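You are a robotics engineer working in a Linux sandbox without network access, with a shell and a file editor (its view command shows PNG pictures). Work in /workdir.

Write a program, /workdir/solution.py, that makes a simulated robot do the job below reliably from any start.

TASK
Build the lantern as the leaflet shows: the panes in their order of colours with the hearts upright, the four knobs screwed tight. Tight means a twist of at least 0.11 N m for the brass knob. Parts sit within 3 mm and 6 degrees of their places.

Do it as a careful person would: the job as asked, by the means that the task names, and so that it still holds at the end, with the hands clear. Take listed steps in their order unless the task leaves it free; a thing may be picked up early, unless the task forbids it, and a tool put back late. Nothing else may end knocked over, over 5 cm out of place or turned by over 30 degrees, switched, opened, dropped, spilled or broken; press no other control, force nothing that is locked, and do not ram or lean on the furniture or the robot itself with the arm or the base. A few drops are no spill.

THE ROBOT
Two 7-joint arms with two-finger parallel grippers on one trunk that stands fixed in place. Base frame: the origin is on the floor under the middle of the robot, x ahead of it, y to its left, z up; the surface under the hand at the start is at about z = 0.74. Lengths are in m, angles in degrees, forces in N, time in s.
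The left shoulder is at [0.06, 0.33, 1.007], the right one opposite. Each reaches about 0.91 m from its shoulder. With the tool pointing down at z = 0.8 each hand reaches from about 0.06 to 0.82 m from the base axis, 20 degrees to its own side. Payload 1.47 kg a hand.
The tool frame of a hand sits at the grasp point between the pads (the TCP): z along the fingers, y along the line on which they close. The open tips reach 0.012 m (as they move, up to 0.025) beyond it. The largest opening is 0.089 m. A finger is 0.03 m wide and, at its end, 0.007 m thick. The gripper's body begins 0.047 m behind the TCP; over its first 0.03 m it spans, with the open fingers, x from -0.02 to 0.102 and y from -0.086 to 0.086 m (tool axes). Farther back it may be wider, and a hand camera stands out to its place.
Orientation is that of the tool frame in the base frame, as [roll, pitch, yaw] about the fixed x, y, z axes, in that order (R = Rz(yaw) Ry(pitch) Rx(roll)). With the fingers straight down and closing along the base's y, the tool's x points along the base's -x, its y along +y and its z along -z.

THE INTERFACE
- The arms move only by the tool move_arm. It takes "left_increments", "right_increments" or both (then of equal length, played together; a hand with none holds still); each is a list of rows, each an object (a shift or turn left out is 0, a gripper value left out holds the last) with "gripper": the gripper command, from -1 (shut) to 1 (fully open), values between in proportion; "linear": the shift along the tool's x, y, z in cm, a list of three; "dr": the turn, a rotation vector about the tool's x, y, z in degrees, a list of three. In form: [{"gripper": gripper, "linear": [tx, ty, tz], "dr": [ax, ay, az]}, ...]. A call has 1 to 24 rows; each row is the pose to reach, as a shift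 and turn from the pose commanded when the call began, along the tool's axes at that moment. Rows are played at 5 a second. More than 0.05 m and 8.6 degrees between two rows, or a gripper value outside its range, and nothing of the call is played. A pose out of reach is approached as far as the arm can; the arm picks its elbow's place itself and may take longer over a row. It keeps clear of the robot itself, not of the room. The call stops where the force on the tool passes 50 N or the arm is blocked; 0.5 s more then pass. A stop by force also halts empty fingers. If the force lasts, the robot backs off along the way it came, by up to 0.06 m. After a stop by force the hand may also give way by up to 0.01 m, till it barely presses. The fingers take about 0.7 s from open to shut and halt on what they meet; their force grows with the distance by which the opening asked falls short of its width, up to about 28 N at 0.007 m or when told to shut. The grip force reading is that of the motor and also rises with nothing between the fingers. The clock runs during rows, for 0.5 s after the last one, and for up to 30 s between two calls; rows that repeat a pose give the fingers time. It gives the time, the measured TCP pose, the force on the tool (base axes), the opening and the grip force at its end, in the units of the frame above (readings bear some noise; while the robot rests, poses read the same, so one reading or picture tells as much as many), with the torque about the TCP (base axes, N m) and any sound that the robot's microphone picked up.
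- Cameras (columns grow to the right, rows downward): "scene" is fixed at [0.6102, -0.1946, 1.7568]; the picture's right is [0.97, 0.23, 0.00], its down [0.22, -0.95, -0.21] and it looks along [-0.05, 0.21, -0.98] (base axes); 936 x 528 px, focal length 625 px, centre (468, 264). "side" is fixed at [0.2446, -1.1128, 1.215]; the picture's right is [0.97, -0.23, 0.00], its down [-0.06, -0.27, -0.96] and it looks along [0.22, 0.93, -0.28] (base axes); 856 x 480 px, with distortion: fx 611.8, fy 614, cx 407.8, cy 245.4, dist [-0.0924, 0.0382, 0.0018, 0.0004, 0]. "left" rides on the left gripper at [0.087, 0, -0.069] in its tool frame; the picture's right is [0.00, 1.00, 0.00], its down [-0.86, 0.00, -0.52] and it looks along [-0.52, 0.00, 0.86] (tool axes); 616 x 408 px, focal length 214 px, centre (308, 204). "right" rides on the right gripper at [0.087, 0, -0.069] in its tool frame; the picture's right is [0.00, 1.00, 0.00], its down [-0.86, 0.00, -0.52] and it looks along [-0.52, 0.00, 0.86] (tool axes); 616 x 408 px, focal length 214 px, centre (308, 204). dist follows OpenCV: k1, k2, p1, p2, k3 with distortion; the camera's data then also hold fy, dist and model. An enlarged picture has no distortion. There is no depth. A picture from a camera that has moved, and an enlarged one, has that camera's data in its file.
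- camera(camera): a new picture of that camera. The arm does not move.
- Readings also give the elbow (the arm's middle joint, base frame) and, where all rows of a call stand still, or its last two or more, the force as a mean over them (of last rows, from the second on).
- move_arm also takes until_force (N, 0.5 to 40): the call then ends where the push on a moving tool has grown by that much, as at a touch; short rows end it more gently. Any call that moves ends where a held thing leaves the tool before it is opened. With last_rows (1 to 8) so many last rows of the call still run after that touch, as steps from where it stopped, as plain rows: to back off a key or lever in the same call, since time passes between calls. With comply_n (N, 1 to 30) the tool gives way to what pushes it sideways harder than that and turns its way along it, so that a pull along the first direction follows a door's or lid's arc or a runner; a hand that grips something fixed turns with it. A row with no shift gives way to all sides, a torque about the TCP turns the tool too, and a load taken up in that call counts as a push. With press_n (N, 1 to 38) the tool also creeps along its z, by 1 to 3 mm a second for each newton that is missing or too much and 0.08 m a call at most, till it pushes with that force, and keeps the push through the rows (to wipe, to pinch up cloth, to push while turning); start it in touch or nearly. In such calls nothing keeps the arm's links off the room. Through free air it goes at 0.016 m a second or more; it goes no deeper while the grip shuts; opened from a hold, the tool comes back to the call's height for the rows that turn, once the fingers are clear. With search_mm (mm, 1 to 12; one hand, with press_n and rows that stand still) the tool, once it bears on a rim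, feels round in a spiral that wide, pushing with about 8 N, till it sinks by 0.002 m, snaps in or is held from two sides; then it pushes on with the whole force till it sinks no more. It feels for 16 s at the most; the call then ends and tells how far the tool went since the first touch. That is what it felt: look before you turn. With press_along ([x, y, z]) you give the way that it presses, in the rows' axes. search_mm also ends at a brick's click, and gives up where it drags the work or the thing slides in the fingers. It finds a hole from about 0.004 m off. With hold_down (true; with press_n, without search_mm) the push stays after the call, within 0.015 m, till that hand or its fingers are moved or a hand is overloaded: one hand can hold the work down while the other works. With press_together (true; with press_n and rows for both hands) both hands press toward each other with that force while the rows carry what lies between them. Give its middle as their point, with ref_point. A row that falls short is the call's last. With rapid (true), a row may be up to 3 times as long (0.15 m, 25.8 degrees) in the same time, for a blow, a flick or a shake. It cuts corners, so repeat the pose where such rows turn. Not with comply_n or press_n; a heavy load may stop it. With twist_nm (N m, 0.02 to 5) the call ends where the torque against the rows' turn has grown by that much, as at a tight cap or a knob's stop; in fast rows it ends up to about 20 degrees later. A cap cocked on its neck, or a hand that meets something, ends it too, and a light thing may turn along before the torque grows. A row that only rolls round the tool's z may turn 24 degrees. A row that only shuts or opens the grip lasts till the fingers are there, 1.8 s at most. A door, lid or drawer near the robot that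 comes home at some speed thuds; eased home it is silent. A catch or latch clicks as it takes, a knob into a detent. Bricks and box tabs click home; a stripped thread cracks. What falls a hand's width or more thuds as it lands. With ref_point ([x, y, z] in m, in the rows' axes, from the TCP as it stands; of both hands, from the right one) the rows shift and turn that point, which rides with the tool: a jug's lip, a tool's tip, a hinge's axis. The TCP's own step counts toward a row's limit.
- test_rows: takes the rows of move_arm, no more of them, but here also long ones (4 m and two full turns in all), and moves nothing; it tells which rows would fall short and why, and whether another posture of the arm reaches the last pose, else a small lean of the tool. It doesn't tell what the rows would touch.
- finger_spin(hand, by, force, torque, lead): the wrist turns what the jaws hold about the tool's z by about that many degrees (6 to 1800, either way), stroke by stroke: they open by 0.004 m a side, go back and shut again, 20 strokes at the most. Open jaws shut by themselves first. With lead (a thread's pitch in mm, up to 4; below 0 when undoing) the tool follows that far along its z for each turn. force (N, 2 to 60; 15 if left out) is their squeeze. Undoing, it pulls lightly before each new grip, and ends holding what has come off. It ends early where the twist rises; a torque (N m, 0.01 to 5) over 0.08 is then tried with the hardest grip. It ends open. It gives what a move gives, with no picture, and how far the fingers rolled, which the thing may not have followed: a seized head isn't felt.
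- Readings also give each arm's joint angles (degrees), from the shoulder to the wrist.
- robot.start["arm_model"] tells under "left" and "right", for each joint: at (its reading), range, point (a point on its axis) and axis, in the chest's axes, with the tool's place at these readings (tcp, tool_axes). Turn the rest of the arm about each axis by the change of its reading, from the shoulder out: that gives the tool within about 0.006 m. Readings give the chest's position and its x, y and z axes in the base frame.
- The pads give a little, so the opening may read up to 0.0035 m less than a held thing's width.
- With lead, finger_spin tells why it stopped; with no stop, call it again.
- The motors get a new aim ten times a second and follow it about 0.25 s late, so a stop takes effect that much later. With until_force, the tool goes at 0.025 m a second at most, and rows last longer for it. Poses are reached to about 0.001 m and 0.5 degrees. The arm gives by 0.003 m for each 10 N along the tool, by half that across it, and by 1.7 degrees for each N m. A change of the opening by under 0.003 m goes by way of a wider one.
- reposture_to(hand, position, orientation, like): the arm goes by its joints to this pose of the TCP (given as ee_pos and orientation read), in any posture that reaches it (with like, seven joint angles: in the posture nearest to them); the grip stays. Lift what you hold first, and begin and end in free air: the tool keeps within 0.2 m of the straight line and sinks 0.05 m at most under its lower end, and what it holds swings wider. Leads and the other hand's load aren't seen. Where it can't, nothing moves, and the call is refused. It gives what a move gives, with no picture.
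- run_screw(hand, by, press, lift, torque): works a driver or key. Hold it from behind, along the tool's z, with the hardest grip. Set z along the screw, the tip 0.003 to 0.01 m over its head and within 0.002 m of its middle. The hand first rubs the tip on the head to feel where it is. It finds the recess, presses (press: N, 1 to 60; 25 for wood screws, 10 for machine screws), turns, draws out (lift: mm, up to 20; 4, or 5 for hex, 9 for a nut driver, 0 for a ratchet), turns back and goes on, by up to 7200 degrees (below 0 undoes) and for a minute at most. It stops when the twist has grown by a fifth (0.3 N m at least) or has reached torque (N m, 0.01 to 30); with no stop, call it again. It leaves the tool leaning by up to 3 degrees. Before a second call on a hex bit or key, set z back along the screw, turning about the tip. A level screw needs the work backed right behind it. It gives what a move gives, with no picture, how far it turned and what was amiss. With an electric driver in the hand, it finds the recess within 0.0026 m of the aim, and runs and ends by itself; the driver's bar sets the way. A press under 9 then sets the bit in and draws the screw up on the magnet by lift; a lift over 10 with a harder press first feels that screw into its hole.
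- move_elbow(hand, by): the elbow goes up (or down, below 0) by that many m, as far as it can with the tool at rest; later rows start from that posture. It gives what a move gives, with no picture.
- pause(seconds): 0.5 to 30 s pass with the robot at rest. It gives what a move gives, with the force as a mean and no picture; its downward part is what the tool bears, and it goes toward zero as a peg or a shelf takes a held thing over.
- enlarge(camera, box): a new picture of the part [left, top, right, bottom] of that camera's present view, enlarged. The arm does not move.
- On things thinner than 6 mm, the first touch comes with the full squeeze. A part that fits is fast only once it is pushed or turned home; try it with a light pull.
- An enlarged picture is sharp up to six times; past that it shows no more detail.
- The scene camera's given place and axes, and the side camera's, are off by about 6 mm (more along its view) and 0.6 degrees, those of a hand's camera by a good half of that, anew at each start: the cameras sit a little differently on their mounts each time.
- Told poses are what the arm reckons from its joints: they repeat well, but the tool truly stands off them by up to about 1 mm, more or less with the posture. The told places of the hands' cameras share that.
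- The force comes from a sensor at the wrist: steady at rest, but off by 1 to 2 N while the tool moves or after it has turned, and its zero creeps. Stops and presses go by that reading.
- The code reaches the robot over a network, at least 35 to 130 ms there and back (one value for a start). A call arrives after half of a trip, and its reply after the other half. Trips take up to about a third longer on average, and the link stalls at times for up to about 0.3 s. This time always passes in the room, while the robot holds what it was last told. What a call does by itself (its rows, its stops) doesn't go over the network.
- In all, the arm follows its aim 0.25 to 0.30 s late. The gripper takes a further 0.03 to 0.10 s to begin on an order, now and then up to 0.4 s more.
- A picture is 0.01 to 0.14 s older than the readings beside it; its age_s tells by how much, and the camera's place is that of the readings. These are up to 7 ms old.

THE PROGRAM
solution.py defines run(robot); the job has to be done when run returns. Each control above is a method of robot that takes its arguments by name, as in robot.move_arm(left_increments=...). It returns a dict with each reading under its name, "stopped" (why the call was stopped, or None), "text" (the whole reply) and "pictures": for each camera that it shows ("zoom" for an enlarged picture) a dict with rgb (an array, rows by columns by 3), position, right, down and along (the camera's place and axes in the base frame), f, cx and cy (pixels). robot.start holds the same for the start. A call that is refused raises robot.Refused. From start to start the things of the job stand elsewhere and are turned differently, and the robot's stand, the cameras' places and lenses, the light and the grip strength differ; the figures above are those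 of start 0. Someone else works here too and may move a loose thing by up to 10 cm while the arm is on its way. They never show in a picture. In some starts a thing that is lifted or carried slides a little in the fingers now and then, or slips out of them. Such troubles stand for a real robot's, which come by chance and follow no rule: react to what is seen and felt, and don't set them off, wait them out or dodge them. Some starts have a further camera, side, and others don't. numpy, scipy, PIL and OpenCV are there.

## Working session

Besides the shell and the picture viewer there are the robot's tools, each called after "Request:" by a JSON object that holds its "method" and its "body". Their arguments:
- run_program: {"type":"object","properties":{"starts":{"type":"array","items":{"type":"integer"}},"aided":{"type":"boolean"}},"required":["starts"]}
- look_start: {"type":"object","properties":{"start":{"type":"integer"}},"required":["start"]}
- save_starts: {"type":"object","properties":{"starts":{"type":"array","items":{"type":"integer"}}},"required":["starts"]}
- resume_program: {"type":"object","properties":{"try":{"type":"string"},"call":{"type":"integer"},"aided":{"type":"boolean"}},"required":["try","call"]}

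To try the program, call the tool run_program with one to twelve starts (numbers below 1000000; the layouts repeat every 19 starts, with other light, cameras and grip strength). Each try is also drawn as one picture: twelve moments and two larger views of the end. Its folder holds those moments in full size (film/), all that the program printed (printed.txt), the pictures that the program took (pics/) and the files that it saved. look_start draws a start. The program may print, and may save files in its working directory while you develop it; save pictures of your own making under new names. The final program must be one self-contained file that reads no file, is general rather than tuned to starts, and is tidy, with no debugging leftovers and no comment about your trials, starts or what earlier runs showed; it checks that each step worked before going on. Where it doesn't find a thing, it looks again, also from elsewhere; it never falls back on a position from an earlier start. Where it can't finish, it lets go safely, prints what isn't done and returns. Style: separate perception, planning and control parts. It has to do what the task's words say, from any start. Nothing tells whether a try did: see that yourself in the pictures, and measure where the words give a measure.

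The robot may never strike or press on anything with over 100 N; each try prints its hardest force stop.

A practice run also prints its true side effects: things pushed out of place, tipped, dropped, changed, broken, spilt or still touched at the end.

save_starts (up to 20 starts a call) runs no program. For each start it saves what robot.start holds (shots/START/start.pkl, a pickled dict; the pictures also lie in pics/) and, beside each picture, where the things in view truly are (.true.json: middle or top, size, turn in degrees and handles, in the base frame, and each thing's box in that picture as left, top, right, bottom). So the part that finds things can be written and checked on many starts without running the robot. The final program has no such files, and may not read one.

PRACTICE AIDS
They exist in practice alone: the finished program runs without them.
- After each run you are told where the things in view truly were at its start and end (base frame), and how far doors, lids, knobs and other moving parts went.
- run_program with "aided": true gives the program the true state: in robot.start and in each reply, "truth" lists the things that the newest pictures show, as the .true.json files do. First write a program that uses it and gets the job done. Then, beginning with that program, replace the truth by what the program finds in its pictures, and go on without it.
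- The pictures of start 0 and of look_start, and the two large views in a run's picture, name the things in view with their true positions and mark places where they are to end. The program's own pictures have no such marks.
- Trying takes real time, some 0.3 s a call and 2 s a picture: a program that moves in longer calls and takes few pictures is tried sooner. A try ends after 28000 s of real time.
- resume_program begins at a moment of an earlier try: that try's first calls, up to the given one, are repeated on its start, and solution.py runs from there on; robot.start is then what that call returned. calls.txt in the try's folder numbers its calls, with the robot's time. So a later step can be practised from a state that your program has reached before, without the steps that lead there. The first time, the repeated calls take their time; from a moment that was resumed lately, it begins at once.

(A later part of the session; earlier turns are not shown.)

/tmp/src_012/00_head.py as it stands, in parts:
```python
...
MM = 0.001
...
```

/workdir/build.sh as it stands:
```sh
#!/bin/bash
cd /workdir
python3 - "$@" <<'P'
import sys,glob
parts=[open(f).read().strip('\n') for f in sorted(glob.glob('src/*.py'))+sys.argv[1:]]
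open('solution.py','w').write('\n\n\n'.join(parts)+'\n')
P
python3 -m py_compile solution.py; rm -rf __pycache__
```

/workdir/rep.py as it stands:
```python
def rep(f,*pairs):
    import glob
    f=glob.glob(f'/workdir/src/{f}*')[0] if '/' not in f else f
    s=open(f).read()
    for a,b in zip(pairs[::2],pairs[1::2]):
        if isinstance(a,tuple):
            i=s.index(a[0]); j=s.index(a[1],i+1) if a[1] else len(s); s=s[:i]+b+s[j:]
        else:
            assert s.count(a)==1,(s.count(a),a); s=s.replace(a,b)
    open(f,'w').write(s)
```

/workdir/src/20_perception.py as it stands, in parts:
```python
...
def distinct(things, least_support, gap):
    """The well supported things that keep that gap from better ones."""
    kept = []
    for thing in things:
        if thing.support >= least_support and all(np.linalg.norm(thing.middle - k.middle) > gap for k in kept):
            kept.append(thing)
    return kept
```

```bash
cd /workdir && cat src/35_planning.py
```

```text
# ======================================================================================================================
# Planning: the order of the steps, grasps, free places and routes
# ======================================================================================================================

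# A part's place in the base's frame, and from how high above it the part is let down.
Slot = namedtuple("Slot", "name shape pose entry")
# The tool's pose in a thing's frame, the width held, the opening before and after, how much it is disliked, and how
# high over its place the thing has to be let go because the fingers don't fit in.
Grasp = namedtuple("Grasp", "pose width opening cost drop", defaults=[0.0])
# Which hand takes a thing with which grasp, and its tool poses for picking and placing.
Transfer = namedtuple("Transfer", "side grasp pick place cost")
Slide = namedtuple("Slide", "goal swept in_the_way cost")

MOST_ROLL, MOST_LEAN = 168, 62
SIGHTING_GAP = 20 * MM


def leaflet_steps():
    """The leaflet's steps 2 to 9. The base's x axis points away from the robot."""
    def on_rod(corner, z):
        return upright(0, 0, z, 90 * corner) @ upright(ROD_OFFSET, ROD_OFFSET, 0, 180)

    def in_wall(wall):
        return upright(0, 0, BASE_FLOOR, wall) @ upright(ROD_OFFSET, 0, 0, 90)

    corners = {"back left": 0, "back right": 3, "front right": 2, "front left": 1}
    walls = {"blue": 0, "green": 90, "yellow": -90, "red": 180}
    eaves, top = BASE_FLOOR + POST_HEIGHT, BASE_FLOOR + POST_HEIGHT + ROOF_THICKNESS
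    return [*(Slot(f"{name} post", POST, on_rod(k, BASE_FLOOR), ROD_TOP - BASE_FLOOR) for name, k in corners.items()),
            Slot("tea light", LIGHT, upright(0, 0, BASE_FLOOR), RING_TOP - BASE_FLOOR),
            *(Slot(f"{colour} pane", PANES[colour], in_wall(wall), POST_HEIGHT) for colour, wall in walls.items()),
            Slot("roof frame", ROOF, upright(0, 0, eaves), ROD_TOP - eaves),
            *(Slot(f"{name} knob", KNOB, on_rod(k, top), ROD_TOP - top) for name, k in corners.items())]


class Bench:
    """What is believed to be on the table: the lantern so far, the loose parts, their holders and the leaflet."""

    def __init__(self):
        self.table = self.leaflet = self.base = None
        self.holders, self.loose, self.built = [], [], {}
        self.phantoms = []

    @property
    def lantern(self):
        return [self.base, *self.built.values()]

    @lantern.setter
    def lantern(self, things):
        self.base, self.built = things[0], dict(zip(self.built, things[1:]))

    def things(self, but=()):
        everything = [self.leaflet, *self.lantern, *self.holders, *self.loose]
        return [thing for thing in everything if thing is not None and thing not in but]

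    def place_of(self, slot):
        return self.base.pose @ slot.pose

    @property
    def skyline(self):
        """A height at which one passes over everything but the leaflet."""
        tops = [thing.corners[:, 2].max() for thing in self.things(but=[self.leaflet])]
        return max([TABLE_Z + ROD_TOP, *tops]) + 13 * MM


def boxes_of(things):
    """The centres, axes and half sizes of all the things' boxes."""
    boxes = [(apply(thing.pose, (low + high) / 2), thing.pose[:3, :3], (high - low) / 2)
             for thing in things for low, high in thing.shape.bulk]
    return [np.array(column) for column in zip(*boxes)]


def gap_between(first, second):
    """A lower bound of the distance between two sets of boxes."""
    def along_axes(own, other):
        (centres, axes, halves), (other_centres, other_axes, other_halves) = own, other
        offsets = np.einsum("ikp,ijk->ijp", axes, other_centres[None] - centres[:, None])
        spans = np.einsum("ijpq,jq->ijp", np.abs(np.einsum("ikp,jkq->ijpq", axes, other_axes)), other_halves)
        return np.linalg.norm(np.maximum(np.abs(offsets) - halves[:, None] - spans, 0), axis=2)

    return float(np.maximum(along_axes(first, second), along_axes(second, first).T).min())


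def room_for_hand(tool, opening, obstacles):
    return gap_between(boxes_of(hand_at(raised(tool, 4 * MM), opening)), obstacles)


def pinch(point, yaw, tilt, depth, width, slack, cost=0.0):
    """A grasp whose fingertips go by that depth past a point, leaning by tilt about the line on which they close."""
    pose = tool_down(np.array(point) * MM, yaw) @ rigid(turn=(0, tilt, 0)) @ rigid((0, 0, depth * MM - tip_reach(width)))
    return Grasp(pose, width, width + slack * MM, cost + abs(tilt) / 5)


def grasps_of(shape, tilts):
    """Grasps from above on a standing thing, the best liked first."""
    def over_table(height, tilt, spare):
        return (height - spare - 15 * abs(math.sin(math.radians(tilt)))) / math.cos(math.radians(tilt))

    if shape is POST:
        grasps = [pinch((0, 0, 79), yaw, tilt, 17, POST_WIDTH, 18) for yaw in (0, 90, 180, 270) for tilt in tilts]
    elif shape is ROOF:
        grasps = [pinch((offset, way * 45.5, 8), 0, 0, depth, BASE_HALF - ROOF_WINDOW, slack, cost + abs(offset) / 2)
                  for way in (1, -1) for offset in (0, 10, -10) for depth, slack, cost in ((6.8, 16, 0), (4.5, 9, 6))]
    elif shape is KNOB:
        grasps = [pinch((offset, 0, 15.5), 0, tilt, min(depth, over_table(15.5, tilt, 2.5)), KNOB_WIDTH, slack,
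                        cost + abs(offset) / 2) for tilt in tilts for offset in (0, 9, -9)[:len(tilts)]
                  for depth, slack, cost in ((11, 16, 0), (11, 7, 1), (3, 7, 5))[:len(tilts) + 1]]
    elif shape is LIGHT:
        grasps = [pinch((0, 0, 14), 0, tilt, min(6, over_table(14, tilt, 2.5)), LIGHT_WIDTH, slack, cost)
                  for tilt in tilts for slack, cost in ((14, 0), (7, 1))]
    elif shape is BASE:
        grasps = [pinch((0, 0, 23.5), 0, 0, 4.8, 2 * RING_RADIUS - MM, 18)]
    else:
        grasps = [pinch((0, 0, 79), 0, tilt, 17, PANE_THICKNESS, 19) for tilt in tilts]
    return sorted(grasps, key=lambda grasp: grasp.cost)


def grasps_across(thing):
    """Grasps across a thing that lies or leans, with the hand upright or leaning along it.

    A knob is nearly as long as it is wide, and may be taken askew too.
    """
    shape, axes = thing.shape, thing.pose[:3, :3].T
    level = toward(bearing(axes[2]) - 90)
    if shape is POST:
        lines, depths = [(min(axes[:2], key=lambda axis: abs(axis[2])), 20)], (8, 2)
        heights = (80, 20, 65, 35, 50, 95, 5)
    elif shape is KNOB:
        lines = [(apply(upright(0, 0, 0, skew), level), 22 + more * np.linalg.norm(axes[2, :2])) for skew, more in
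                 ((0, 0), (18, 2), (-18, 2), (90, 3), (68, 4), (-68, 4), (40, 5), (-40, 5))]
        heights, depths = [14.5], (9, 3)
    elif shape is LIGHT:
        lines, heights, depths = [(level, 37.5)], [10], (14, 7, 4)
    else:
        lines = [(axis, width) for axis, width in ((axes[1], 5), (axes[0], 77)) if abs(axis[2]) < 0.87]
        heights, depths = (82, 68, 50, 25), (10, 3)
    grasps, stances = [], [(0, 0), (30, 0), (-30, 0), (45, 0), (-45, 0), (20, -15), (-20, 15), (0, 10), (0, -10)]
    for rank, (across, width) in enumerate(lines):
        down, width = unit(across * across[2] - (0, 0, 1)), width * MM
        for way, (lean, inset), height, depth in itertools.product((1, -1), stances, heights, depths):
            tool = rigid(apply(thing.pose, (0, 0, height * MM)) + depth * MM * down)
            tool[:3, :3] = np.column_stack([way * np.cross(across, down), way * across, down])
            tool = tool @ rigid((inset * MM, 0, 0), (0, lean, 0)) @ rigid((15 * MM * np.sign(lean), 0, -tip_reach(width)))
            cost = abs(lean) / 15 + abs(inset) / 3 + heights.index(height) / 2 + 2 * (depths.index(depth) + (rank + 1) // 2)
            drop = ROD_TOP - height * MM if width == PANE_WIDTH else 0.0
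            grasps.append(Grasp(inverse(thing.pose) @ tool, width, max(width + 9 * MM, 20 * MM), cost, drop))
    return sorted(grasps, key=lambda grasp: grasp.cost)


def usual_side(shape):
    return "left" if shape in (POST, LIGHT) else "right"


def like_poses(shape, pose):
    """The poses in which the thing looks just as it does in the given one."""
    return [pose @ upright(0, 0, 0, turn) for turn in range(0, 360, shape.symmetry or 15)]


def ways_to_take(thing, tilts):
    """The grasps for a thing as it stands or lies, and the poses of it to which they may be applied."""
    if thing.stands:
        grasps = grasps_of(thing.shape, tilts)
        held_at = apply(thing.pose, grasps[0].pose[:3, 3] * (0, 0, 0.9))
        return grasps, like_poses(thing.shape, moved(thing.pose, turn=-lean_of(thing.pose), about=held_at))
    if thing.shape is ROOF:
        return grasps_of(ROOF, tilts), like_poses(ROOF, thing.pose)
    return grasps_across(thing), like_poses(thing.shape, thing.pose)[:4 if tilt_of(thing.pose) > 172 else 1]


def awkwardness(side, tool, opening, obstacles, rise):
    """How much a tool pose is disliked; infinite if it can't be taken or left upward by that rise."""
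    lean, reach = 180 - tilt_of(tool), reach_margin(side, raised(tool, rise))
    if lean > MOST_LEAN or reach < 0 or abs(wrist_roll(side, tool)) > MOST_ROLL:
        return math.inf
    if lean > 5:
        fingers, camera = hand_at(tool, opening)
        if lowest_of([fingers]) < TABLE_Z - 2 * MM or lowest_of([camera]) < TABLE_Z + 12 * MM:
            return math.inf
    room = room_for_hand(tool, opening, obstacles)
    if room < 2 * MM:
        return math.inf
    return float(3 * ramp(reach, 15 * MM, 0) + 3 * ramp(room, 8 * MM, 2 * MM) + ramp(room, 25 * MM, 0)
                 + ramp(lean, 35, MOST_LEAN) * (1 + 5 * ramp(reach, 60 * MM, 0)))


def plan_transfer(bench, thing, goals, rise, hands, tilts=(0,), facing=None, pose=None):
    """The best way to bring a thing to one of the goal poses, from that rise above it, or None.

    hands gives, for each side, its wrist's present roll and the cost of using it; facing is a point that the camera
    should be turned to at the goal. With a pose, the plan is for the thing as if it were there.
    """
    obstacles, best = boxes_of(bench.things(but=[thing])), None
    grasps, starts = ways_to_take(thing if pose is None else Thing(thing.shape, pose), tilts)
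    for grasp, (side, (roll, bother)) in itertools.product(grasps, hands.items()):
        if best and best.cost < grasp.cost:
            break

        def options(poses, height, drop=0.0):
            rated = [(awkwardness(side, raised(pose @ grasp.pose, drop * pose[2, 2]), grasp.opening, obstacles,
                                  height - drop * pose[2, 2]), pose @ grasp.pose) for pose in poses]
            return [(cost, wrist_roll(side, tool), tool) for cost, tool in rated if cost < math.inf]

        ends = [goal for goal in goals if -goal[2, :3] @ grasp.pose[:3, 2] > math.cos(math.radians(MOST_LEAN))]
        picks = ends and options(starts, 25 * MM)
        places = picks and options(ends, rise, grasp.drop)
        for (first, start, pick), (second, end, place) in itertools.product(picks, places):
            cost = grasp.cost + bother + first + second + (abs(start - roll) + abs(end - start)) / 400
            if facing is not None:
                cost += 0.5 * (1 - unit(facing[:2] - place[:2, 3]) @ place[:2, 0])
            if best is None or cost < best.cost:
                best = Transfer(side, grasp, pick, place, cost)
    return best


def resting_attitudes(thing):
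    """Lists of poses over the origin in which to leave a thing, the best liked first; x points away from the shoulder.

    A fallen pane is laid with its top end toward the shoulder; a knob or the tea light that is let go at a slant drops
    onto its foot by itself. What can't be stood up in one go is laid down in the open first.
    """
    def turned(tipping, yaws=range(0, 360, 20)):
        return [upright(0, 0, 0, yaw) @ tipping for yaw in yaws]

    shape = thing.shape
    flat = rigid((0, shape.corners[-1, 2] / 2, shape.corners[-1, 1]), (90, 0, 0))
    if shape in PANES.values():
        return [turned(flat, yaws) + turned(flat @ upright(0, 0, 0, 180), yaws) for yaws in ((-120, -90, -60), (-160, -20))]
    if shape is POST:
        return [turned(np.eye(4)) + turned(Thing(POST, np.eye(4)).flipped().pose),
                [pose for face in range(0, 360, 90) for pose in turned(flat @ upright(0, 0, 0, face), (0, 180))]]
    if thing.stands or shape is ROOF:
        return [turned(np.eye(4))]
    hinge = thing.pose[:3, :3].T @ toward(bearing(thing.pose[:3, 2]) + 90)
    slants = (0, 12, 22, 28) if shape is KNOB else (0, 20, 35, 50)
    tipped = [Thing(shape, rigid(turn=slant * hinge)) for slant in (*slants, 90, 65, 135)]
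    return [turned(raised(each.pose, -each.heights.min())) for each in tipped]


def resting_poses(bench, thing, side, kept_clear):
    """Lists of poses at free places in which to leave a thing for that hand, the best liked first."""
    obstacles = boxes_of(bench.things(but=[thing]))

    def can_be_taken(pose):
        """From straight above if it stands, and if it lies with the lean that it takes to stand it up."""
        spot, yaw = Thing(thing.shape, pose).middle, bearing(pose[:3, 2])
        stances = ((yaw, -35), (yaw + 180, 35)) if 60 < tilt_of(pose) < 170 else ((yaw, 0) for yaw in range(0, 360, 45))
        return any(awkwardness(side, fingertips_on(spot, *stance), 50 * MM, obstacles, 30 * MM) < 4 for stance in stances)

    for attitudes, room in itertools.product(resting_attitudes(thing), np.array([45, 25, 8]) * MM):
        radius = np.linalg.norm(apply(attitudes[0], thing.shape.corners)[:, :2], axis=1).max()
        places = handy_places(free_places(bench, thing, radius + room, kept_clear), side, thing.middle)
        for chosen in (places[:6], places[6::2][:10]):
            poses = [upright(*place, azimuth(side, place)) @ attitude for place in chosen for attitude in attitudes]
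            yield list(filter(can_be_taken, poses))


def fingertips_on(spot, yaw, lean):
    """The tool pose in which the lowest edge of the shut fingertips lies on the spot."""
    return tool_down(spot, yaw) @ rigid(turn=(0, lean, 0)) @ rigid((15 * MM * np.sign(lean), 0, -tip_reach(0.0)))


def plan_drag(bench, thing):
    """How to draw a fallen thing into the open with the shut fingertips pressed on its top, or None."""
    obstacles, (centres, axes, halves) = boxes_of(bench.things(but=[thing])), boxes_of([thing])
    shares = np.linspace(0, 1, 9)[1:]

    def room(shift):
        return gap_between((centres + shift, axes, halves - 2.4 * MM), obstacles)

    shifts = [way * MM * toward(yaw) for way in (30, 60, 100, 150) for yaw in range(0, 360, 10)]
    shifts = [shift for shift in shifts if depth_inside(bench.table, thing.middle + shift) > 60 * MM
              and room(shift) > room(0) + 8 * MM and all(room(share * shift) > 0 for share in shares)]
    shifts.sort(key=lambda shift: 0.2 * np.linalg.norm(shift) + 0.1 * shift[0] - min(room(shift), 60 * MM))

    if thing.shape.symmetry:
        offsets = [(*point, 0) for point in circle((0, 0), 47 * MM, 8)] if thing.shape is ROOF else \
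            [(0, 0, z * MM) for z in (0, 30, -30, 44, -44)]
        spots = thing.middle + offsets @ thing.pose[:3, :3].T + (0, 0, np.ptp(thing.shape.corners, axis=0).min() / 2)
    else:
        spots = np.array([(*thing.middle[:2], thing.heights.max())])
    presses = [(awkwardness(side, tool, 0.0, obstacles, 30 * MM) + 50 * np.linalg.norm(spot - thing.middle) + abs(lean) / 30,
                side, tool)
               for side, spot, yaw, lean in itertools.product(SIDES, spots, range(0, 360, 15), (0, 25, -25, 45, -45))
               for tool in [fingertips_on(spot, yaw, lean)]]
    presses = sorted((press for press in presses if press[0] < math.inf), key=lambda press: press[0])
    for shift, (cost, side, tool) in itertools.product(shifts, presses[:40]):
        if all(awkwardness(side, moved(tool, share * shift), 0.0, obstacles, 30 * MM) < math.inf for share in shares):
            return Transfer(side, None, tool, moved(tool, shift), cost)
    return None


def plan_steadying(bench, side, knobs):
    """The pose in which that hand rests its shut fingertips on the roof frame, clear of a hand that turns the knobs."""
    turning = [part for knob in knobs for yaw in range(0, 360, 30)
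               for part in hand_at(tool_down(apply(knob.pose, (0, 0, 30 * MM)), yaw), 40 * MM)]
    obstacles = boxes_of(turning + bench.things(but=[part for part in bench.lantern if part.shape is not KNOB]))
    spot = apply(bench.base.pose, (0, HANDEDNESS[side] * 48 * MM, BASE_FLOOR + POST_HEIGHT + ROOF_THICKNESS))
    outward = yaw_of(bench.base.pose) + HANDEDNESS[side] * 90
    poses = [fingertips_on(spot, outward + turn, lean) for lean in (-55, -48) for turn in range(-40, 41, 10)]
    return max(poses, key=lambda pose: min(room_for_hand(pose, 0.0, obstacles), reach_margin(side, pose) / 3, 16 * MM)
               - abs(wrap(yaw_of(pose) - HANDEDNESS[side] * 100)) * MM / 30)


def plan_squaring(bench, side, post):
    """The tool pose in which the sides of the fingers lie against an outer face of the post as it should stand."""
    height, obstacles = POST_HEIGHT - 10 * MM + tip_reach(5 * MM), boxes_of(bench.things(but=[post]))
    poses = [post.pose @ upright(0, 0, 0, face) @ tool_down((-POST_WIDTH / 2 - 15 * MM, 0, height), yaw)
             for face in (0, 90) for yaw in (0, 180)]
    return min(poses, key=lambda pose: awkwardness(side, pose, 5 * MM, obstacles, 40 * MM))


def free_places(bench, thing, room, kept_clear=()):
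    """Places on the table with that much room around them."""
    places = level_grid(*WORK_AREA, 10 * MM, TABLE_Z)
    places = places[depth_inside(bench.table, places) > room + 25 * MM]
    for outline in [*map(footprint, bench.things(but=[thing])), *kept_clear]:
        places = places[depth_inside(outline, places) < -room]
    return places


def handy_places(places, side, near):
    """Some of the places, apart from each other, that the hand reaches well, those near the point first."""
    places = places[np.linalg.norm(places[:, :2] - SHOULDERS[side][:2], axis=1) < reach_radius(0.95) - 20 * MM]
    chosen = []
    for place in places[np.argsort(np.linalg.norm(places[:, :2] - near[:2], axis=1))]:
        if all(np.linalg.norm(place - other) > 30 * MM for other in chosen):
            chosen.append(place)
    return chosen


def overstretch(base, shifts):
    """For each shift of the base, by how much the left hand's posts and the right hand's parts lie too far out."""
    def beyond(side, points, z):
        points = apply(base.pose, [(x, y, 0) for x, y in points])[:, :2] + shifts[:, None, :2]
        farthest = np.linalg.norm(points - SHOULDERS[side][:2], axis=2).max(1)
        return np.maximum(farthest - reach_radius(z) + 20 * MM, 0)

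    rods, walls = rectangle(ROD_OFFSET, ROD_OFFSET), circle((0, 0), ROD_OFFSET, 4)
    return np.hypot(beyond("left", rods, 0.985), np.maximum(beyond("right", walls, 0.98), beyond("right", rods, 0.94)))


def plan_base_slide(bench, shunned=None):
    """Where to slide the base, with the area it sweeps and the small parts in the way.

    Both hands have to reach it there, and it should leave room around the shunned part.
    """
    base, slides = bench.base, []
    shifts = level_grid((0, 0), (0.18, 0.18), 5 * MM)
    for turn in (0, -yaw_of(base.pose)):
        shares = np.linspace(0, 1, 16)
        stages = [Thing(BASE, moved(base.pose, turn=(0, 0, share * turn))) for share in shares]
        costs = (overstretch(stages[-1], shifts) / (25 * MM)) ** 2 + np.linalg.norm(shifts, axis=1)
        costs += 0.1 if turn else 0.04 * shifts.any(1)
        overhangs = depth_inside(bench.table, footprint(stages[-1]) + shifts[:, None, :2]).min(1) < 15 * MM
        costs += 1000 * overhangs * (shifts.any(1) | bool(turn))
        crossed = {}
        for thing in bench.things(but=bench.lantern):
            gaps = np.array([-depth_inside(hull_of(footprint(thing)[:, None] - footprint(stage)), share * shifts)
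                             for share, stage in zip(shares, stages)])
            small = thing.shape in (KNOB, LIGHT) and thing is not shunned
            hit = gaps.min(0) < min((14 if small else 8) * MM, gaps[0, 0] - MM)
            costs += hit * (0.08 if small else 1000) + 0.04 * ramp(gaps[-1], (35 if small else 20) * MM, 0)
            costs += (thing is shunned) * ramp(gaps[-1], 80 * MM, 0)
            if small:
                crossed[thing] = hit
        best = costs.argmin()
        swept = hull_of([footprint(stage) + share * shifts[best, :2] for share, stage in zip(shares, stages)])
        slides.append(Slide(moved(stages[-1].pose, shifts[best]), swept,
                            [thing for thing, hit in crossed.items() if hit[best]], costs[best]))
    return min(slides, key=lambda slide: slide.cost)


def plan_lantern_grasp(bench, hands):
    """How to hold the lantern for sliding it: by its roof frame, by a post, or by the ring while that is empty."""
    shapes = [part.shape for part in bench.lantern]
    handle = ROOF if ROOF in shapes else POST if LIGHT in shapes else BASE
    without_base = Bench()
    without_base.loose = bench.things(but=[bench.base])
    transfers = [plan_transfer(without_base, part, like_poses(handle, part.pose), 0.1 * (handle is BASE), hands)
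                 for part in bench.lantern if part.shape is handle]
    return min(filter(None, transfers), key=lambda transfer: transfer.cost, default=None)


def plan_route(bench, side, start, goal, hang):
    """Stations from one tool pose to another over everything, for a load that hangs that far under the TCP.

    The hand crosses and turns in front of the leaflet, which is higher than the way.
    """
    z = bench.skyline + hang
    up, over = (within_reach(side, at_height(pose, max(z, pose[2, 3]))) for pose in (start, goal))
    turning = abs(wrap(yaw_of(goal) - yaw_of(start)))
    stations = [within_reach(side, at_height(start, min(up[2, 3], start[2, 3] + 25 * MM)), 0)] \
        if apart(start, up) > MM else []
    stations.append(up)
    if bench.leaflet and (turning > 20 or apart(start, goal) > 30 * MM):
        back = toward(bearing(bench.leaflet.pose[:3, 0]))
        for pose in (up, over):
            stations.append(moved(pose, -back * max(0.0, (pose - bench.leaflet.pose)[:3, 3] @ back + 20 * MM)))
    stations += [over, goal]
    return [station for before, station in zip([start, *stations], stations)
            if station is goal or not np.allclose(before, station, atol=0.3 * MM)]
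```

```bash
cd /workdir && cat src/30_arm.py src/40_control.py src/55_fitting.py; cat dev/log.py
```

```text
# ======================================================================================================================
# Planning: what the arms can reach
# ======================================================================================================================

SHOULDERS = {"left": np.array([0.06, 0.33, 1.007]), "right": np.array([0.06, -0.33, 1.007])}
HANDEDNESS = {"left": 1, "right": -1}
UPPER_ARM, FOREARM, WRIST_OFFSET, WRIST_TO_TCP = 0.2977, 0.3512, 0.076, 0.2468
UPPER_ARM_KINK, FOREARM_KINK = 10.16, 12.75


def azimuth(side, position):
    return bearing(np.asarray(position)[:2] - SHOULDERS[side][:2])


def wrist_roll(side, pose):
    """The last joint's angle for a pose with the fingers about down: zero with the camera facing away."""
    return wrap(yaw_of(pose) - azimuth(side, pose[:3, 3]))


def reach_margin(side, pose):
    """How much farther the arm could stretch its wrist than this tool pose needs."""
    to_flange = apply(pose, (0, 0, -WRIST_TO_TCP)) - SHOULDERS[side]
    along = to_flange @ pose[:3, 2]
    across = np.linalg.norm(to_flange - along * pose[:3, 2])
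    return UPPER_ARM + FOREARM - math.hypot(along, across - WRIST_OFFSET)


def plain_posture(side, pose):
    """The joint angles that reach a pose with the fingers down and the elbow straight up."""
    offset = pose[:3, 3] - SHOULDERS[side]
    out, up = math.hypot(offset[0], offset[1]) - WRIST_OFFSET, offset[2] + WRIST_TO_TCP
    span = min(math.hypot(out, up), UPPER_ARM + FOREARM - MM)
    at_shoulder = math.acos((UPPER_ARM ** 2 + span ** 2 - FOREARM ** 2) / (2 * UPPER_ARM * span))
    at_elbow = math.acos((UPPER_ARM ** 2 + FOREARM ** 2 - span ** 2) / (2 * UPPER_ARM * FOREARM))
    shoulder = 90 - math.degrees(math.atan2(up, out) + at_shoulder) - UPPER_ARM_KINK
    elbow = 180 - math.degrees(at_elbow) + UPPER_ARM_KINK + FOREARM_KINK
    sign = HANDEDNESS[side]
    return [-sign * azimuth(side, pose[:3, 3]), shoulder, 0.0, elbow, 0.0, 180 - shoulder - elbow,
            sign * wrist_roll(side, pose)]


def parking_pose(side):
    """Beside the robot, out of the other hand's way and out of the scene camera's view of the table."""
    sign = HANDEDNESS[side]
    return tool_down((0.32, sign * 0.50, 1.06), sign * 150)


def reach_radius(z):
    """How far from its shoulder a hand reaches at that height with the fingers down."""
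    return math.sqrt((UPPER_ARM + FOREARM) ** 2 - (z + WRIST_TO_TCP - SHOULDERS["left"][2]) ** 2) + WRIST_OFFSET


def within_reach(side, pose, margin=4 * MM):
    """The pose, drawn toward the shoulder as far as the arm needs."""
    inward = -toward(azimuth(side, pose[:3, 3]))
    for _ in range(4):
        pose = moved(pose, inward * max(0.0, margin - reach_margin(side, pose)))
    return pose
# ======================================================================================================================
# Control
# ======================================================================================================================

WIDEST = 0.089
ROWS_PER_CALL = 24
ROW_TURN, ROW_ROLL = 8.0, 22.0
BRISK, STEADY, GENTLE = 0.045, 0.03, 0.01


class Link:
    """The robot's controls, with the newest readings kept."""

    def __init__(self, robot):
        self.robot = robot
        self.readings = robot.start
        if "left_ee_pos" not in self.readings:
            self.call("pause", seconds=0.5)

    def call(self, control, **arguments):
        try:
            reply = getattr(self.robot, control)(**arguments)
        except self.robot.Refused as refusal:
            raise Trouble(f"the robot refused {control}: {refusal}") from refusal
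        if "left_ee_pos" in reply:
            self.readings = reply
        return reply


class Hand:
    """One arm with its gripper. Rows count from the commanded pose, so that pose is kept track of as `aim`."""

    def __init__(self, link, side):
        self.link, self.side = link, side
        self.aim = self.pose

    def reading(self, name):
        return self.link.readings[f"{self.side}_{name}"]

    @property
    def pose(self):
        pose = rigid(self.reading("ee_pos"))
        pose[:3, :3] = Rotation.from_euler("xyz", self.reading("orientation"), degrees=True).as_matrix()
        return pose

    @property
    def opening(self):
        return self.reading("grip_width")

    @property
    def force(self):
        return np.array(self.reading("wrist_force"))

    @property
    def elbow_swing(self):
        return abs(self.reading("joint angles")[2])

    @property
    def roll(self):
        return HANDEDNESS[self.side] * self.reading("joint angles")[6]

    def pressing(self, force):
        """The options of a move during which the hand presses straight down."""
        return {"press_n": force, "press_along": (-self.aim[2, :3]).tolist()}

    def play(self, poses, opening=None, **options):
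        """Play poses as rows. Returns why the robot stopped early, or None."""
        for first in range(0, len(poses), ROWS_PER_CALL):
            batch = poses[first:first + ROWS_PER_CALL]
            steps = [inverse(self.aim) @ pose for pose in batch]
            rows = [{"linear": (100 * step[:3, 3]).tolist(), "dr": turn_of(step).tolist()} for step in steps]
            if opening is not None:
                rows[0]["gripper"] = float(np.clip(2 * opening / WIDEST - 1, -1, 1))
            stopped = self.link.call("move_arm", **{f"{self.side}_increments": rows}, **options)["stopped"]
            if stopped and "on the row's line" in stopped:
                self.aim = nearest_on_path([self.aim] + batch, self.pose)
            elif stopped or "press_n" in options or np.linalg.norm((self.pose - batch[-1])[:3, 3]) > 6 * MM:
                self.aim = self.pose
            else:
                self.aim = batch[-1]
            if stopped:
                return stopped
        return None

    def path(self, stations, step):
        """Poses on straight lines through the stations, rolling the way round that the wrist allows."""
        poses, start = [], self.aim
        facing = azimuth(self.side, start[:3, 3]) + self.roll
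        yaw = facing + wrap(yaw_of(start) - facing)
        for station in stations:
            roll = wrap(yaw_of(station) - yaw)
            twist = yaw + roll - azimuth(self.side, station[:3, 3])
            if abs(twist) > 180 and (abs(roll) > 10 or apart(start, station) > 0.03):
                roll -= math.copysign(360, twist)
            poses += straight_path(start, station, roll, step)
            start, yaw = station, yaw + roll
        return poses

    def go(self, *stations, step=BRISK, rest=0, opening=None, **options):
        stopped = self.play(self.path(stations, step) + [stations[-1]] * rest, opening, **options)
        if rest and not stopped:
            self.aim = blend(self.aim, self.pose, 0.3 + 0.6 * ramp(apart(self.aim, self.pose), 0.4 * MM, 1.2 * MM))
        return stopped

    def settle_at(self, pose, point=(0, 0, 0), tolerance=0.5 * MM):
        """Come to rest at a pose, correcting till that point of the tool is within the tolerance, seen from above."""
        for _ in range(3):
            stopped = self.go(pose, step=GENTLE, rest=3, until_force=7)
            if stopped or np.linalg.norm((apply(self.pose, point) - apply(pose, point))[:2]) < tolerance:
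                break
        return stopped

    def feel_toward(self, pose, force, step):
        """Move toward a pose till something pushes back with that force. Returns whether it did."""
        before = self.force
        return bool(self.go(pose, step=step, until_force=force)) or self.force[2] - before[2] > force

    def roll_by(self, angle, rest=0, **options):
        """Turn clockwise about the tool's upright axis. Returns why the robot stopped early, or None."""
        start = self.aim
        shares = [*eased(abs(angle) / ROW_ROLL), *[1.0] * rest]
        stopped = self.play([start @ rigid(turn=(0, 0, share * angle)) for share in shares], **options)
        if stopped:
            self.go(tool_down(start[:3, 3], yaw_of(self.aim)), step=GENTLE)
        return stopped

    def spin_till(self, twist, pitch):
        """Screw what lies between the fingers a little farther in. Returns whether that twist was reached."""
        stopped = self.link.call("finger_spin", hand=self.side, by=110, force=60, torque=twist, lead=pitch / MM)["stopped"]
        self.aim = self.pose
        return "rose to the torque" in (stopped or "")

    def grip(self, opening):
        self.play([self.aim], opening)
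        return self.opening

    def swing_to(self, pose):
        """Go by the joints to a pose high over the table, ending with the elbow straight up."""
        angles = Rotation.from_matrix(pose[:3, :3]).as_euler("xyz", degrees=True)
        try:
            self.link.call("reposture_to", hand=self.side, position=pose[:3, 3].tolist(),
                           orientation=angles.tolist(), like=plain_posture(self.side, pose))
            self.link.call("pause", seconds=0.5)
            self.aim = self.pose
        except Trouble:
            self.go(pose)


def blend(first, second, share):
    change = inverse(first) @ second
    return first @ rigid(share * change[:3, 3], share * turn_of(change))


def eased(count):
    """Shares of a way, for rows at most 1 / count long that start and end softly."""
    ramp = [0.35, 0.7] if count > 1.5 else []
    lengths = np.array(ramp + [1.0] * max(math.ceil(count - 2 * sum(ramp)), 0 if ramp else 1) + ramp[::-1])
    return np.cumsum(lengths) / lengths.sum()


def straight_path(start, end, roll, step):
    """Poses for the rows from start to end, with that much roll about the vertical."""
    way, yaw, lean = end[:3, 3] - start[:3, 3], yaw_of(start), lean_of(start)
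    leaning = lean_of(end) - lean
    only_rolls = np.linalg.norm(way) < 1e-6 and np.linalg.norm(leaning) < 1e-4
    turn_rows = (abs(roll) + np.linalg.norm(leaning)) / (ROW_ROLL if only_rolls else ROW_TURN)
    return [moved(tool_down(start[:3, 3] + share * way, yaw + share * roll), turn=lean + share * leaning)
            for share in eased(max(np.linalg.norm(way) / step, turn_rows))]


def nearest_on_path(poses, pose):
    """The pose on a chain of rows whose position is nearest to that of the given one."""
    options = []
    for start, end in zip(poses, poses[1:]):
        way = end[:3, 3] - start[:3, 3]
        share = np.clip((pose[:3, 3] - start[:3, 3]) @ way / max(way @ way, 1e-12), 0, 1)
        options.append(blend(start, end, share))
    return min(options, key=lambda option: np.linalg.norm((option - pose)[:3, 3]))
# ======================================================================================================================
# Control: fitting the parts together
# ======================================================================================================================

TOUCH = 2.2
SIDE_STEPS = np.array([0, 0.6, -0.6, 1.2, -1.2, 1.8, -1.8]) * MM
PANE_SLANT = 4.5
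THREAD_PITCH, KNOB_MOUTH = 0.8 * MM, 2 * MM
KNOB_TRAVEL = ROD_TOP - KNOB_MOUTH - THREAD_PITCH - BASE_FLOOR - POST_HEIGHT - ROOF_THICKNESS
SEATING_TWIST, TIGHTENING_TWISTS = 0.15, (0.2, 0.17, 0.14)


def advances(worker, start, end, leading=(0, 0, 0)):
    """Bring the tool from start to end, with that point of the load leading. Comes back if it meets something."""
    hand = worker.hand
    worker.expect_free(hand.settle_at(start, apply(worker.load.in_tool, leading), 0.4 * MM))
    blocked = hand.feel_toward(end, TOUCH, 1.1 * MM)
    worker.check_load()
    if blocked:
        worker.expect_free(hand.go(start, step=GENTLE))
    return not blocked


def seat(worker, goal):
    """Let a load that has entered down to its place."""
    for _ in range(3):
        if worker.lower_onto(goal[2, 3]) < worker.load.grasp.drop + 4 * MM:
            return
        worker.expect_free(worker.hand.go(raised(worker.hand.aim, 2 * MM), step=GENTLE, rest=1))
        worker.look_at_load()
    raise Trouble(f"the {worker.load.shape.name} sticks on its way down")


def thread_on(worker, slot, goal):
    """A post or the roof frame onto the rods, or the tea light into its ring."""
    for hop in HOPS:
        mouth = worker.tool_for(moved(goal, (*hop, slot.entry)))
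        if advances(worker, raised(mouth, 2.5 * MM), raised(mouth, -min(4.5 * MM, 0.6 * slot.entry))):
            return seat(worker, goal)
    raise Trouble(f"the {slot.name} doesn't go in")


def slide_in(worker, goal, near, far):
    """A pane into the grooves whose bottoms end at those two points, one lower corner after the other.

    Slanted in its own plane, the pane has to meet only one groove at a time, and has play along its width.
    """
    along = unit((near - far) * (1, 1, 0))
    across = np.cross((0, 0, 1), along)
    way = np.sign(goal[:3, 0] @ along)
    corner = np.array([way * PANE_WIDTH / 2, 0, 0])

    def tool_at(point, swing=0.0, slant=PANE_SLANT):
        """The slanted pane with its low corner at the point and its other end swung aside by that much."""
        level = upright(*point, bearing(way * along) - math.degrees(swing / PANE_WIDTH))
        return worker.tool_for(level @ rigid(turn=(0, way * slant, 0)) @ rigid(-corner))

    up, drop = np.array([0, 0, MM]), PANE_WIDTH * math.sin(math.radians(PANE_SLANT)) / MM
    for offset in SIDE_STEPS:
        mouth = near + offset * across - 2.5 * MM * along
        if advances(worker, tool_at(mouth + 2.5 * up), tool_at(mouth - 3.5 * up), corner):
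            break
    else:
        raise Trouble("the pane's first corner doesn't find its groove")
    centred = mouth + along * (((near + far) / 2 - mouth) @ along + PANE_WIDTH / 2)
    for push, swing in [*itertools.product([0.5 * MM], SIDE_STEPS[:3]), *itertools.product([2.5 * MM], SIDE_STEPS)]:
        inside = centred + push * along - drop * up
        if advances(worker, tool_at(inside + 2.3 * up, swing), tool_at(inside - 3.5 * up - 0.5 * MM * along, swing), -corner):
            break
    else:
        raise Trouble("the pane's second corner doesn't find its groove")
    level = tool_at(inside - 14 * up - 0.7 * MM * along, swing, 0.0)
    worker.expect_free(worker.hand.go(level, step=4 * MM, until_force=8))
    seat(worker, goal)


def push_square(worker, post):
    """Push a post that has turned on its rod square again, with the sides of the fingers against its face."""
    touching = plan_squaring(worker.bench, worker.side, post)
    inward = unit((post.pose - touching)[:3, 3] * (1, 1, 0))
    start = moved(touching, -8 * MM * inward)
    worker.travel(raised(start, 25 * MM), opening=5 * MM)
    if not worker.hand.settle_at(start):
        worker.hand.go(moved(touching, 2 * MM * inward), step=1.5 * MM, rest=1, until_force=6)
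    worker.hand.go(at_height(start, worker.hand.aim[2, 3]), step=GENTLE)
    worker.rise()


def set_on_rod(worker, slot, goal):
    """Rest the knob's mouth on its rod."""
    hand, top = worker.hand, goal[2, 3] + slot.entry
    for hop in HOPS:
        start = worker.tool_for(moved(goal, (*hop, slot.entry + 2 * MM)))
        worker.expect_free(hand.settle_at(start))
        touched = hand.feel_toward(raised(start, -7.5 * MM), TOUCH, 1.2 * MM)
        worker.check_load()
        if touched and worker.load_pose[2, 3] < top - 0.4 * KNOB_MOUTH:
            return
        worker.expect_free(hand.go(start, step=GENTLE))
    raise Trouble("the knob doesn't go onto its rod")


def thread_catches(hand):
    """Give the knob on its rod a first turn and try it with a light pull. If it comes off, it ends clear of the rod."""
    resting_at = hand.pose[2, 3]
    hand.play([at_height(hand.aim, resting_at - 1.5 * MM)])
    hand.roll_by(hand.roll + MOST_ROLL, twist_nm=SEATING_TWIST)
    turned = at_height(hand.aim, resting_at - THREAD_PITCH)
    hand.play([turned] * 4, KNOB_WIDTH + 4 * MM)
    slack = hand.force[2]
    hand.grip(0.0)
    for pull in (2 * MM, 5 * MM):
        hand.play([raised(turned, pull / 2)] + [raised(turned, pull)] * 3)
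        if slack - hand.force[2] > 1.5:
            hand.play([raised(turned, pull / 2), turned])
            return True
    return False


def take_new_hold(worker, opening, hold):
    """Open, roll back as far as the wrist goes, centre on the position of the pose hold and shut on the knob."""
    hand = worker.hand
    if hand.roll < MOST_ROLL - 20:
        hand.grip(opening)
        worker.expect_free(hand.roll_by(hand.roll - MOST_ROLL, rest=2))
    if apart(hand.pose, hold) > 0.7 * MM:
        worker.expect_free(hand.go(moved(hand.aim, (hold - hand.pose)[:3, 3]), step=GENTLE))
    if abs(hand.grip(0.0) - KNOB_WIDTH) > 3.5 * MM:
        raise Lost("the fingers have lost the knob")


def screw_tight(worker, opening, hold):
    """Turn the held knob down in long strokes, then on till it bears a twist well over the one that counts as tight.

    The lesser twists are for fingers that slip on the knob before the greatest is reached.
    """
    hand, to_go = worker.hand, 360 * KNOB_TRAVEL / THREAD_PITCH
    for _ in range(12):
        take_new_hold(worker, opening, hold)
        stroke = hand.roll + MOST_ROLL
        stopped = hand.roll_by(stroke, twist_nm=SEATING_TWIST)
        to_go -= stroke
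        if (stopped or to_go < 0) and any(hand.spin_till(twist, THREAD_PITCH) for twist in TIGHTENING_TWISTS):
            return
    raise Trouble("the knob turns without getting tight")
import pickle, time, traceback, os
np.set_printoptions(precision=1,suppress=True,linewidth=200)
_LOG=open('log.txt','w'); _G={'n':0,'calls':0,'views':{}}
def L(*a):
    w=_G.get('w'); print('%4.0f #%d'%(w.link.readings['time'] if w else 0,_G['calls']),*a,file=_LOG,flush=True)
def P6(p): return '[%.1f %.1f %.1f|%.1f %.1f %.1f]'%(*(p[:3,3]*1000),*lean_of(p)[:2],yaw_of(p))
def D6(p): return '[%.2f %.2f %.2f|%.2f %.2f %.2f]'%(*(p[:3,3]*1000),*turn_of(p))
def TH(t): return 'None' if t is None else '%s %s %.2f'%(t.shape.name,P6(t.pose),t.support)
def hook(owner,name,after=None,before=None):
    f=owner[name] if isinstance(owner,dict) else getattr(owner,name)
    def g(*a,**k):
        if before: before(*a,**k)
        r=f(*a,**k)
        if after: after(r,*a,**k)
        return r
    owner.__setitem__(name,g) if isinstance(owner,dict) else setattr(owner,name,g)
def _call(r,link,control,**k):
    _G['calls']+=1
    if r.get('truth') and r.get('pictures'): _G['truth']=r['truth']
    t=r.get('text','')
    for word in('thud','crack','click'):
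        if word in t: L('SOUND',word)
    if r.get('stopped') and 'as much as was asked' not in r['stopped']: L('STOP',r['stopped'][:150])
def _view(v,cam,*a,**k):
    n=_G['n']=_G['n']+1; name='v%03d'%n; v.cache['name']=name
    cv2.imwrite(name+'.png',v.rgb[...,::-1]); w=_G['w']; h=getattr(cam,'hand',None)
    _G['views'][name]=dict(picture={k:v.picture[k] for k in('f','cx','cy')},pose=v.pose,white=v.white,tool=h and h.pose,opening=h and h.opening,side=h and h.side,truth=_G.get('truth'),
        things=[(t.shape.name,t.pose) for t in w.bench.things()],nl=len(w.bench.lantern),table=w.bench.table,load=w.load and (w.load.shape.name,w.load.in_tool))
    pickle.dump(_G['views'],open('views.pkl','wb'))
def _state(job,*a,**k):
    w,b=job.worker,job.bench; pk=lambda t:t and (t.shape.name,t.pose)
    pickle.dump(dict(side=w.side,aims={s:h.aim for s,h in w.hands.items()},cams={s:(c.mount,c.white,c.seat) for s,c in w.cameras.items()},scene=w.scene.mount,table=b.table,leaflet=pk(b.leaflet),base=pk(b.base),
        holders=[pk(t) for t in b.holders],loose=[pk(t) for t in b.loose],built={k:pk(t) for k,t in b.built.items()},helper=w.helper,job=dict(tight=set(job.tight))),open('state%d.pkl'%_G['calls'],'wb'))
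    L('=====',*[getattr(x,'name',getattr(x,'__name__','')) for x in a])
VN=lambda v:v.cache.get('name')
hook(Worker,'__init__',lambda r,w,*a:_G.update(w=w))
hook(Link,'call',_call); hook(HandCamera,'view',_view); hook(SceneCamera,'view',_view); hook(Job,'persist',None,_state)
_ti=Trouble.__init__
Trouble.__init__=lambda s,*a:(_ti(s,*a),L('TROUBLE',*a))[0]
_g=globals()
hook(_g,'calibrate',lambda r,*a:L('calib',D6(r[0]),TH(r[1])))
hook(_g,'refind',lambda r,v,t,*a:L('refind',VN(v),TH(r),'' if r is None else (r.pose-t.pose)[:3,3]*1000))
hook(_g,'fit_lantern',lambda r,v,l,*a:L('lantern',VN(v),r and D6(inverse(l[0].pose)@r[0].pose),r and ' '.join('%.2f'%t.support for t in r)))
hook(_g,'fit_in_hand',lambda r,v,g,tool,*a:L('inhand',VN(v),'d',(inverse(tool)@(r.pose-g.pose))[:3,3]*1000,turn_of(inverse(tool)@r.pose@inverse(g.pose)@tool),'%.2f'%r.support))
hook(_g,'find_grooves',lambda r,v,l,p,*a:L('grooves',*[apply(inverse(p),x)*1000 for x in r]))
hook(_g,'plan_base_slide',lambda r,b,*a:L('slide',P6(r.goal),[t.shape.name for t in r.in_the_way]))
def _roll(r,h,a,**k):
    if 'twist_nm' in k: L('roll',bool(r),'%.0f -> j7 %.0f j3 %.0f'%(a,h.roll,h.elbow_swing),h.pose[:3,3]*1000,'F',h.force)
hook(Hand,'roll_by',_roll)
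hook(Hand,'spin_till',lambda r,h,t,p:L('spin',r,t,h.link.readings.get('rolled'),h.pose[:3,3]*1000,'j7 %.0f'%h.roll))
hook(_g,'plan_drag',lambda r,b,t:L('plan_drag',TH(t),r and (r.side,P6(r.pick),(r.place-r.pick)[:3,3]*1000)))
hook(Job,'take_stock',lambda r,j,*a:L('stock','; '.join('%s %.0f %.0f %.2f'%(t.shape.name[:5],*(t.pose[:2,3]*1000),t.support) for t in j.bench.loose)))
hook(Hand,'feel_toward',lambda r,h,p,f,s:L('  feel',r,'off',(h.pose-p)[:3,3]*1000,'F',h.force,'w %.1f'%(h.opening*1000)))
hook(Hand,'settle_at',lambda r,h,p,pt=(0,0,0),*a:L('  settle',(apply(h.pose,pt)-apply(p,pt))*1000))
hook(Worker,'take',lambda r,w,t,*a:r and L('took',r.side,TH(t),'cost %.1f w %.1f j3 %.0f'%(r.cost,w.hand.opening*1000,w.hand.elbow_swing)))
hook(_g,'screw_tight',lambda r,w,*a:L('tight, helper',w.hands[w.helper].force))
hook(_g,'thread_catches',lambda r,h:L('catches',r,'F',h.force))
def _sits(r,v,part,others,felt):
    s=fit([v],[part],resting(part.shape,2*MM,1.0),others)[0]; L('sits',r,VN(v),(s.middle-part.middle)*1000,'%.2f'%s.support)
hook(_g,'sits_in_place',_sits)
def _true_turn(p): return [wrap(t['yaw']-b['yaw'],90) for t in _G.get('truth') or [] if t['name']=='grooved post' and np.hypot(*(t['centre'][:2]-p.pose[:2,3]))<.01 for b in _G['truth'] if b['name']=='lantern base']
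hook(_g,'post_turn',lambda r,v,p,o:L('post_turn',VN(v),'%.1f'%r,_true_turn(p)))
hook(_g,'pin_down',lambda r,vs,t,o:L('pin_down',*map(VN,vs),TH(t),'->',TH(r),r and 'tilt %.0f'%tilt_of(r.pose)))
hook(Job,'seek',lambda r,j,s,v:L('seek',r,VN(v),*[TH(t) for t in j.bench.loose if t.shape is s]))
hook(Worker,'steady',lambda r,w,s,p:L('steady',s,P6(p),(w.hands[s].pose-p)[:3,3]*1000,'F',w.hands[s].force))
hook(Worker,'set_down',lambda r,w,p:L('set_down',P6(p)))
hook(_g,'push_square',lambda r,w,p:L('pushed',TH(p)))
_build=Job.build
def _b(job):
    try: _build(job)
    except Trouble: raise
    except Exception: L(traceback.format_exc()); print(traceback.format_exc()[-600:]); raise
Job.build=_b
```

```bash
cd /workdir && python3 - <<'E'
from rep import rep
rep('60','if len(distinct(plain + tumbled, 0.8, 40 * MM)) >= count:','if len(distinct(plain + tumbled, 0.88, 40 * MM)) >= count:')
E
./build.sh dev/log.py; df -h /workdir | tail -1
```

```text
/dev/vda        252G  7.0G   75G   9% /
```

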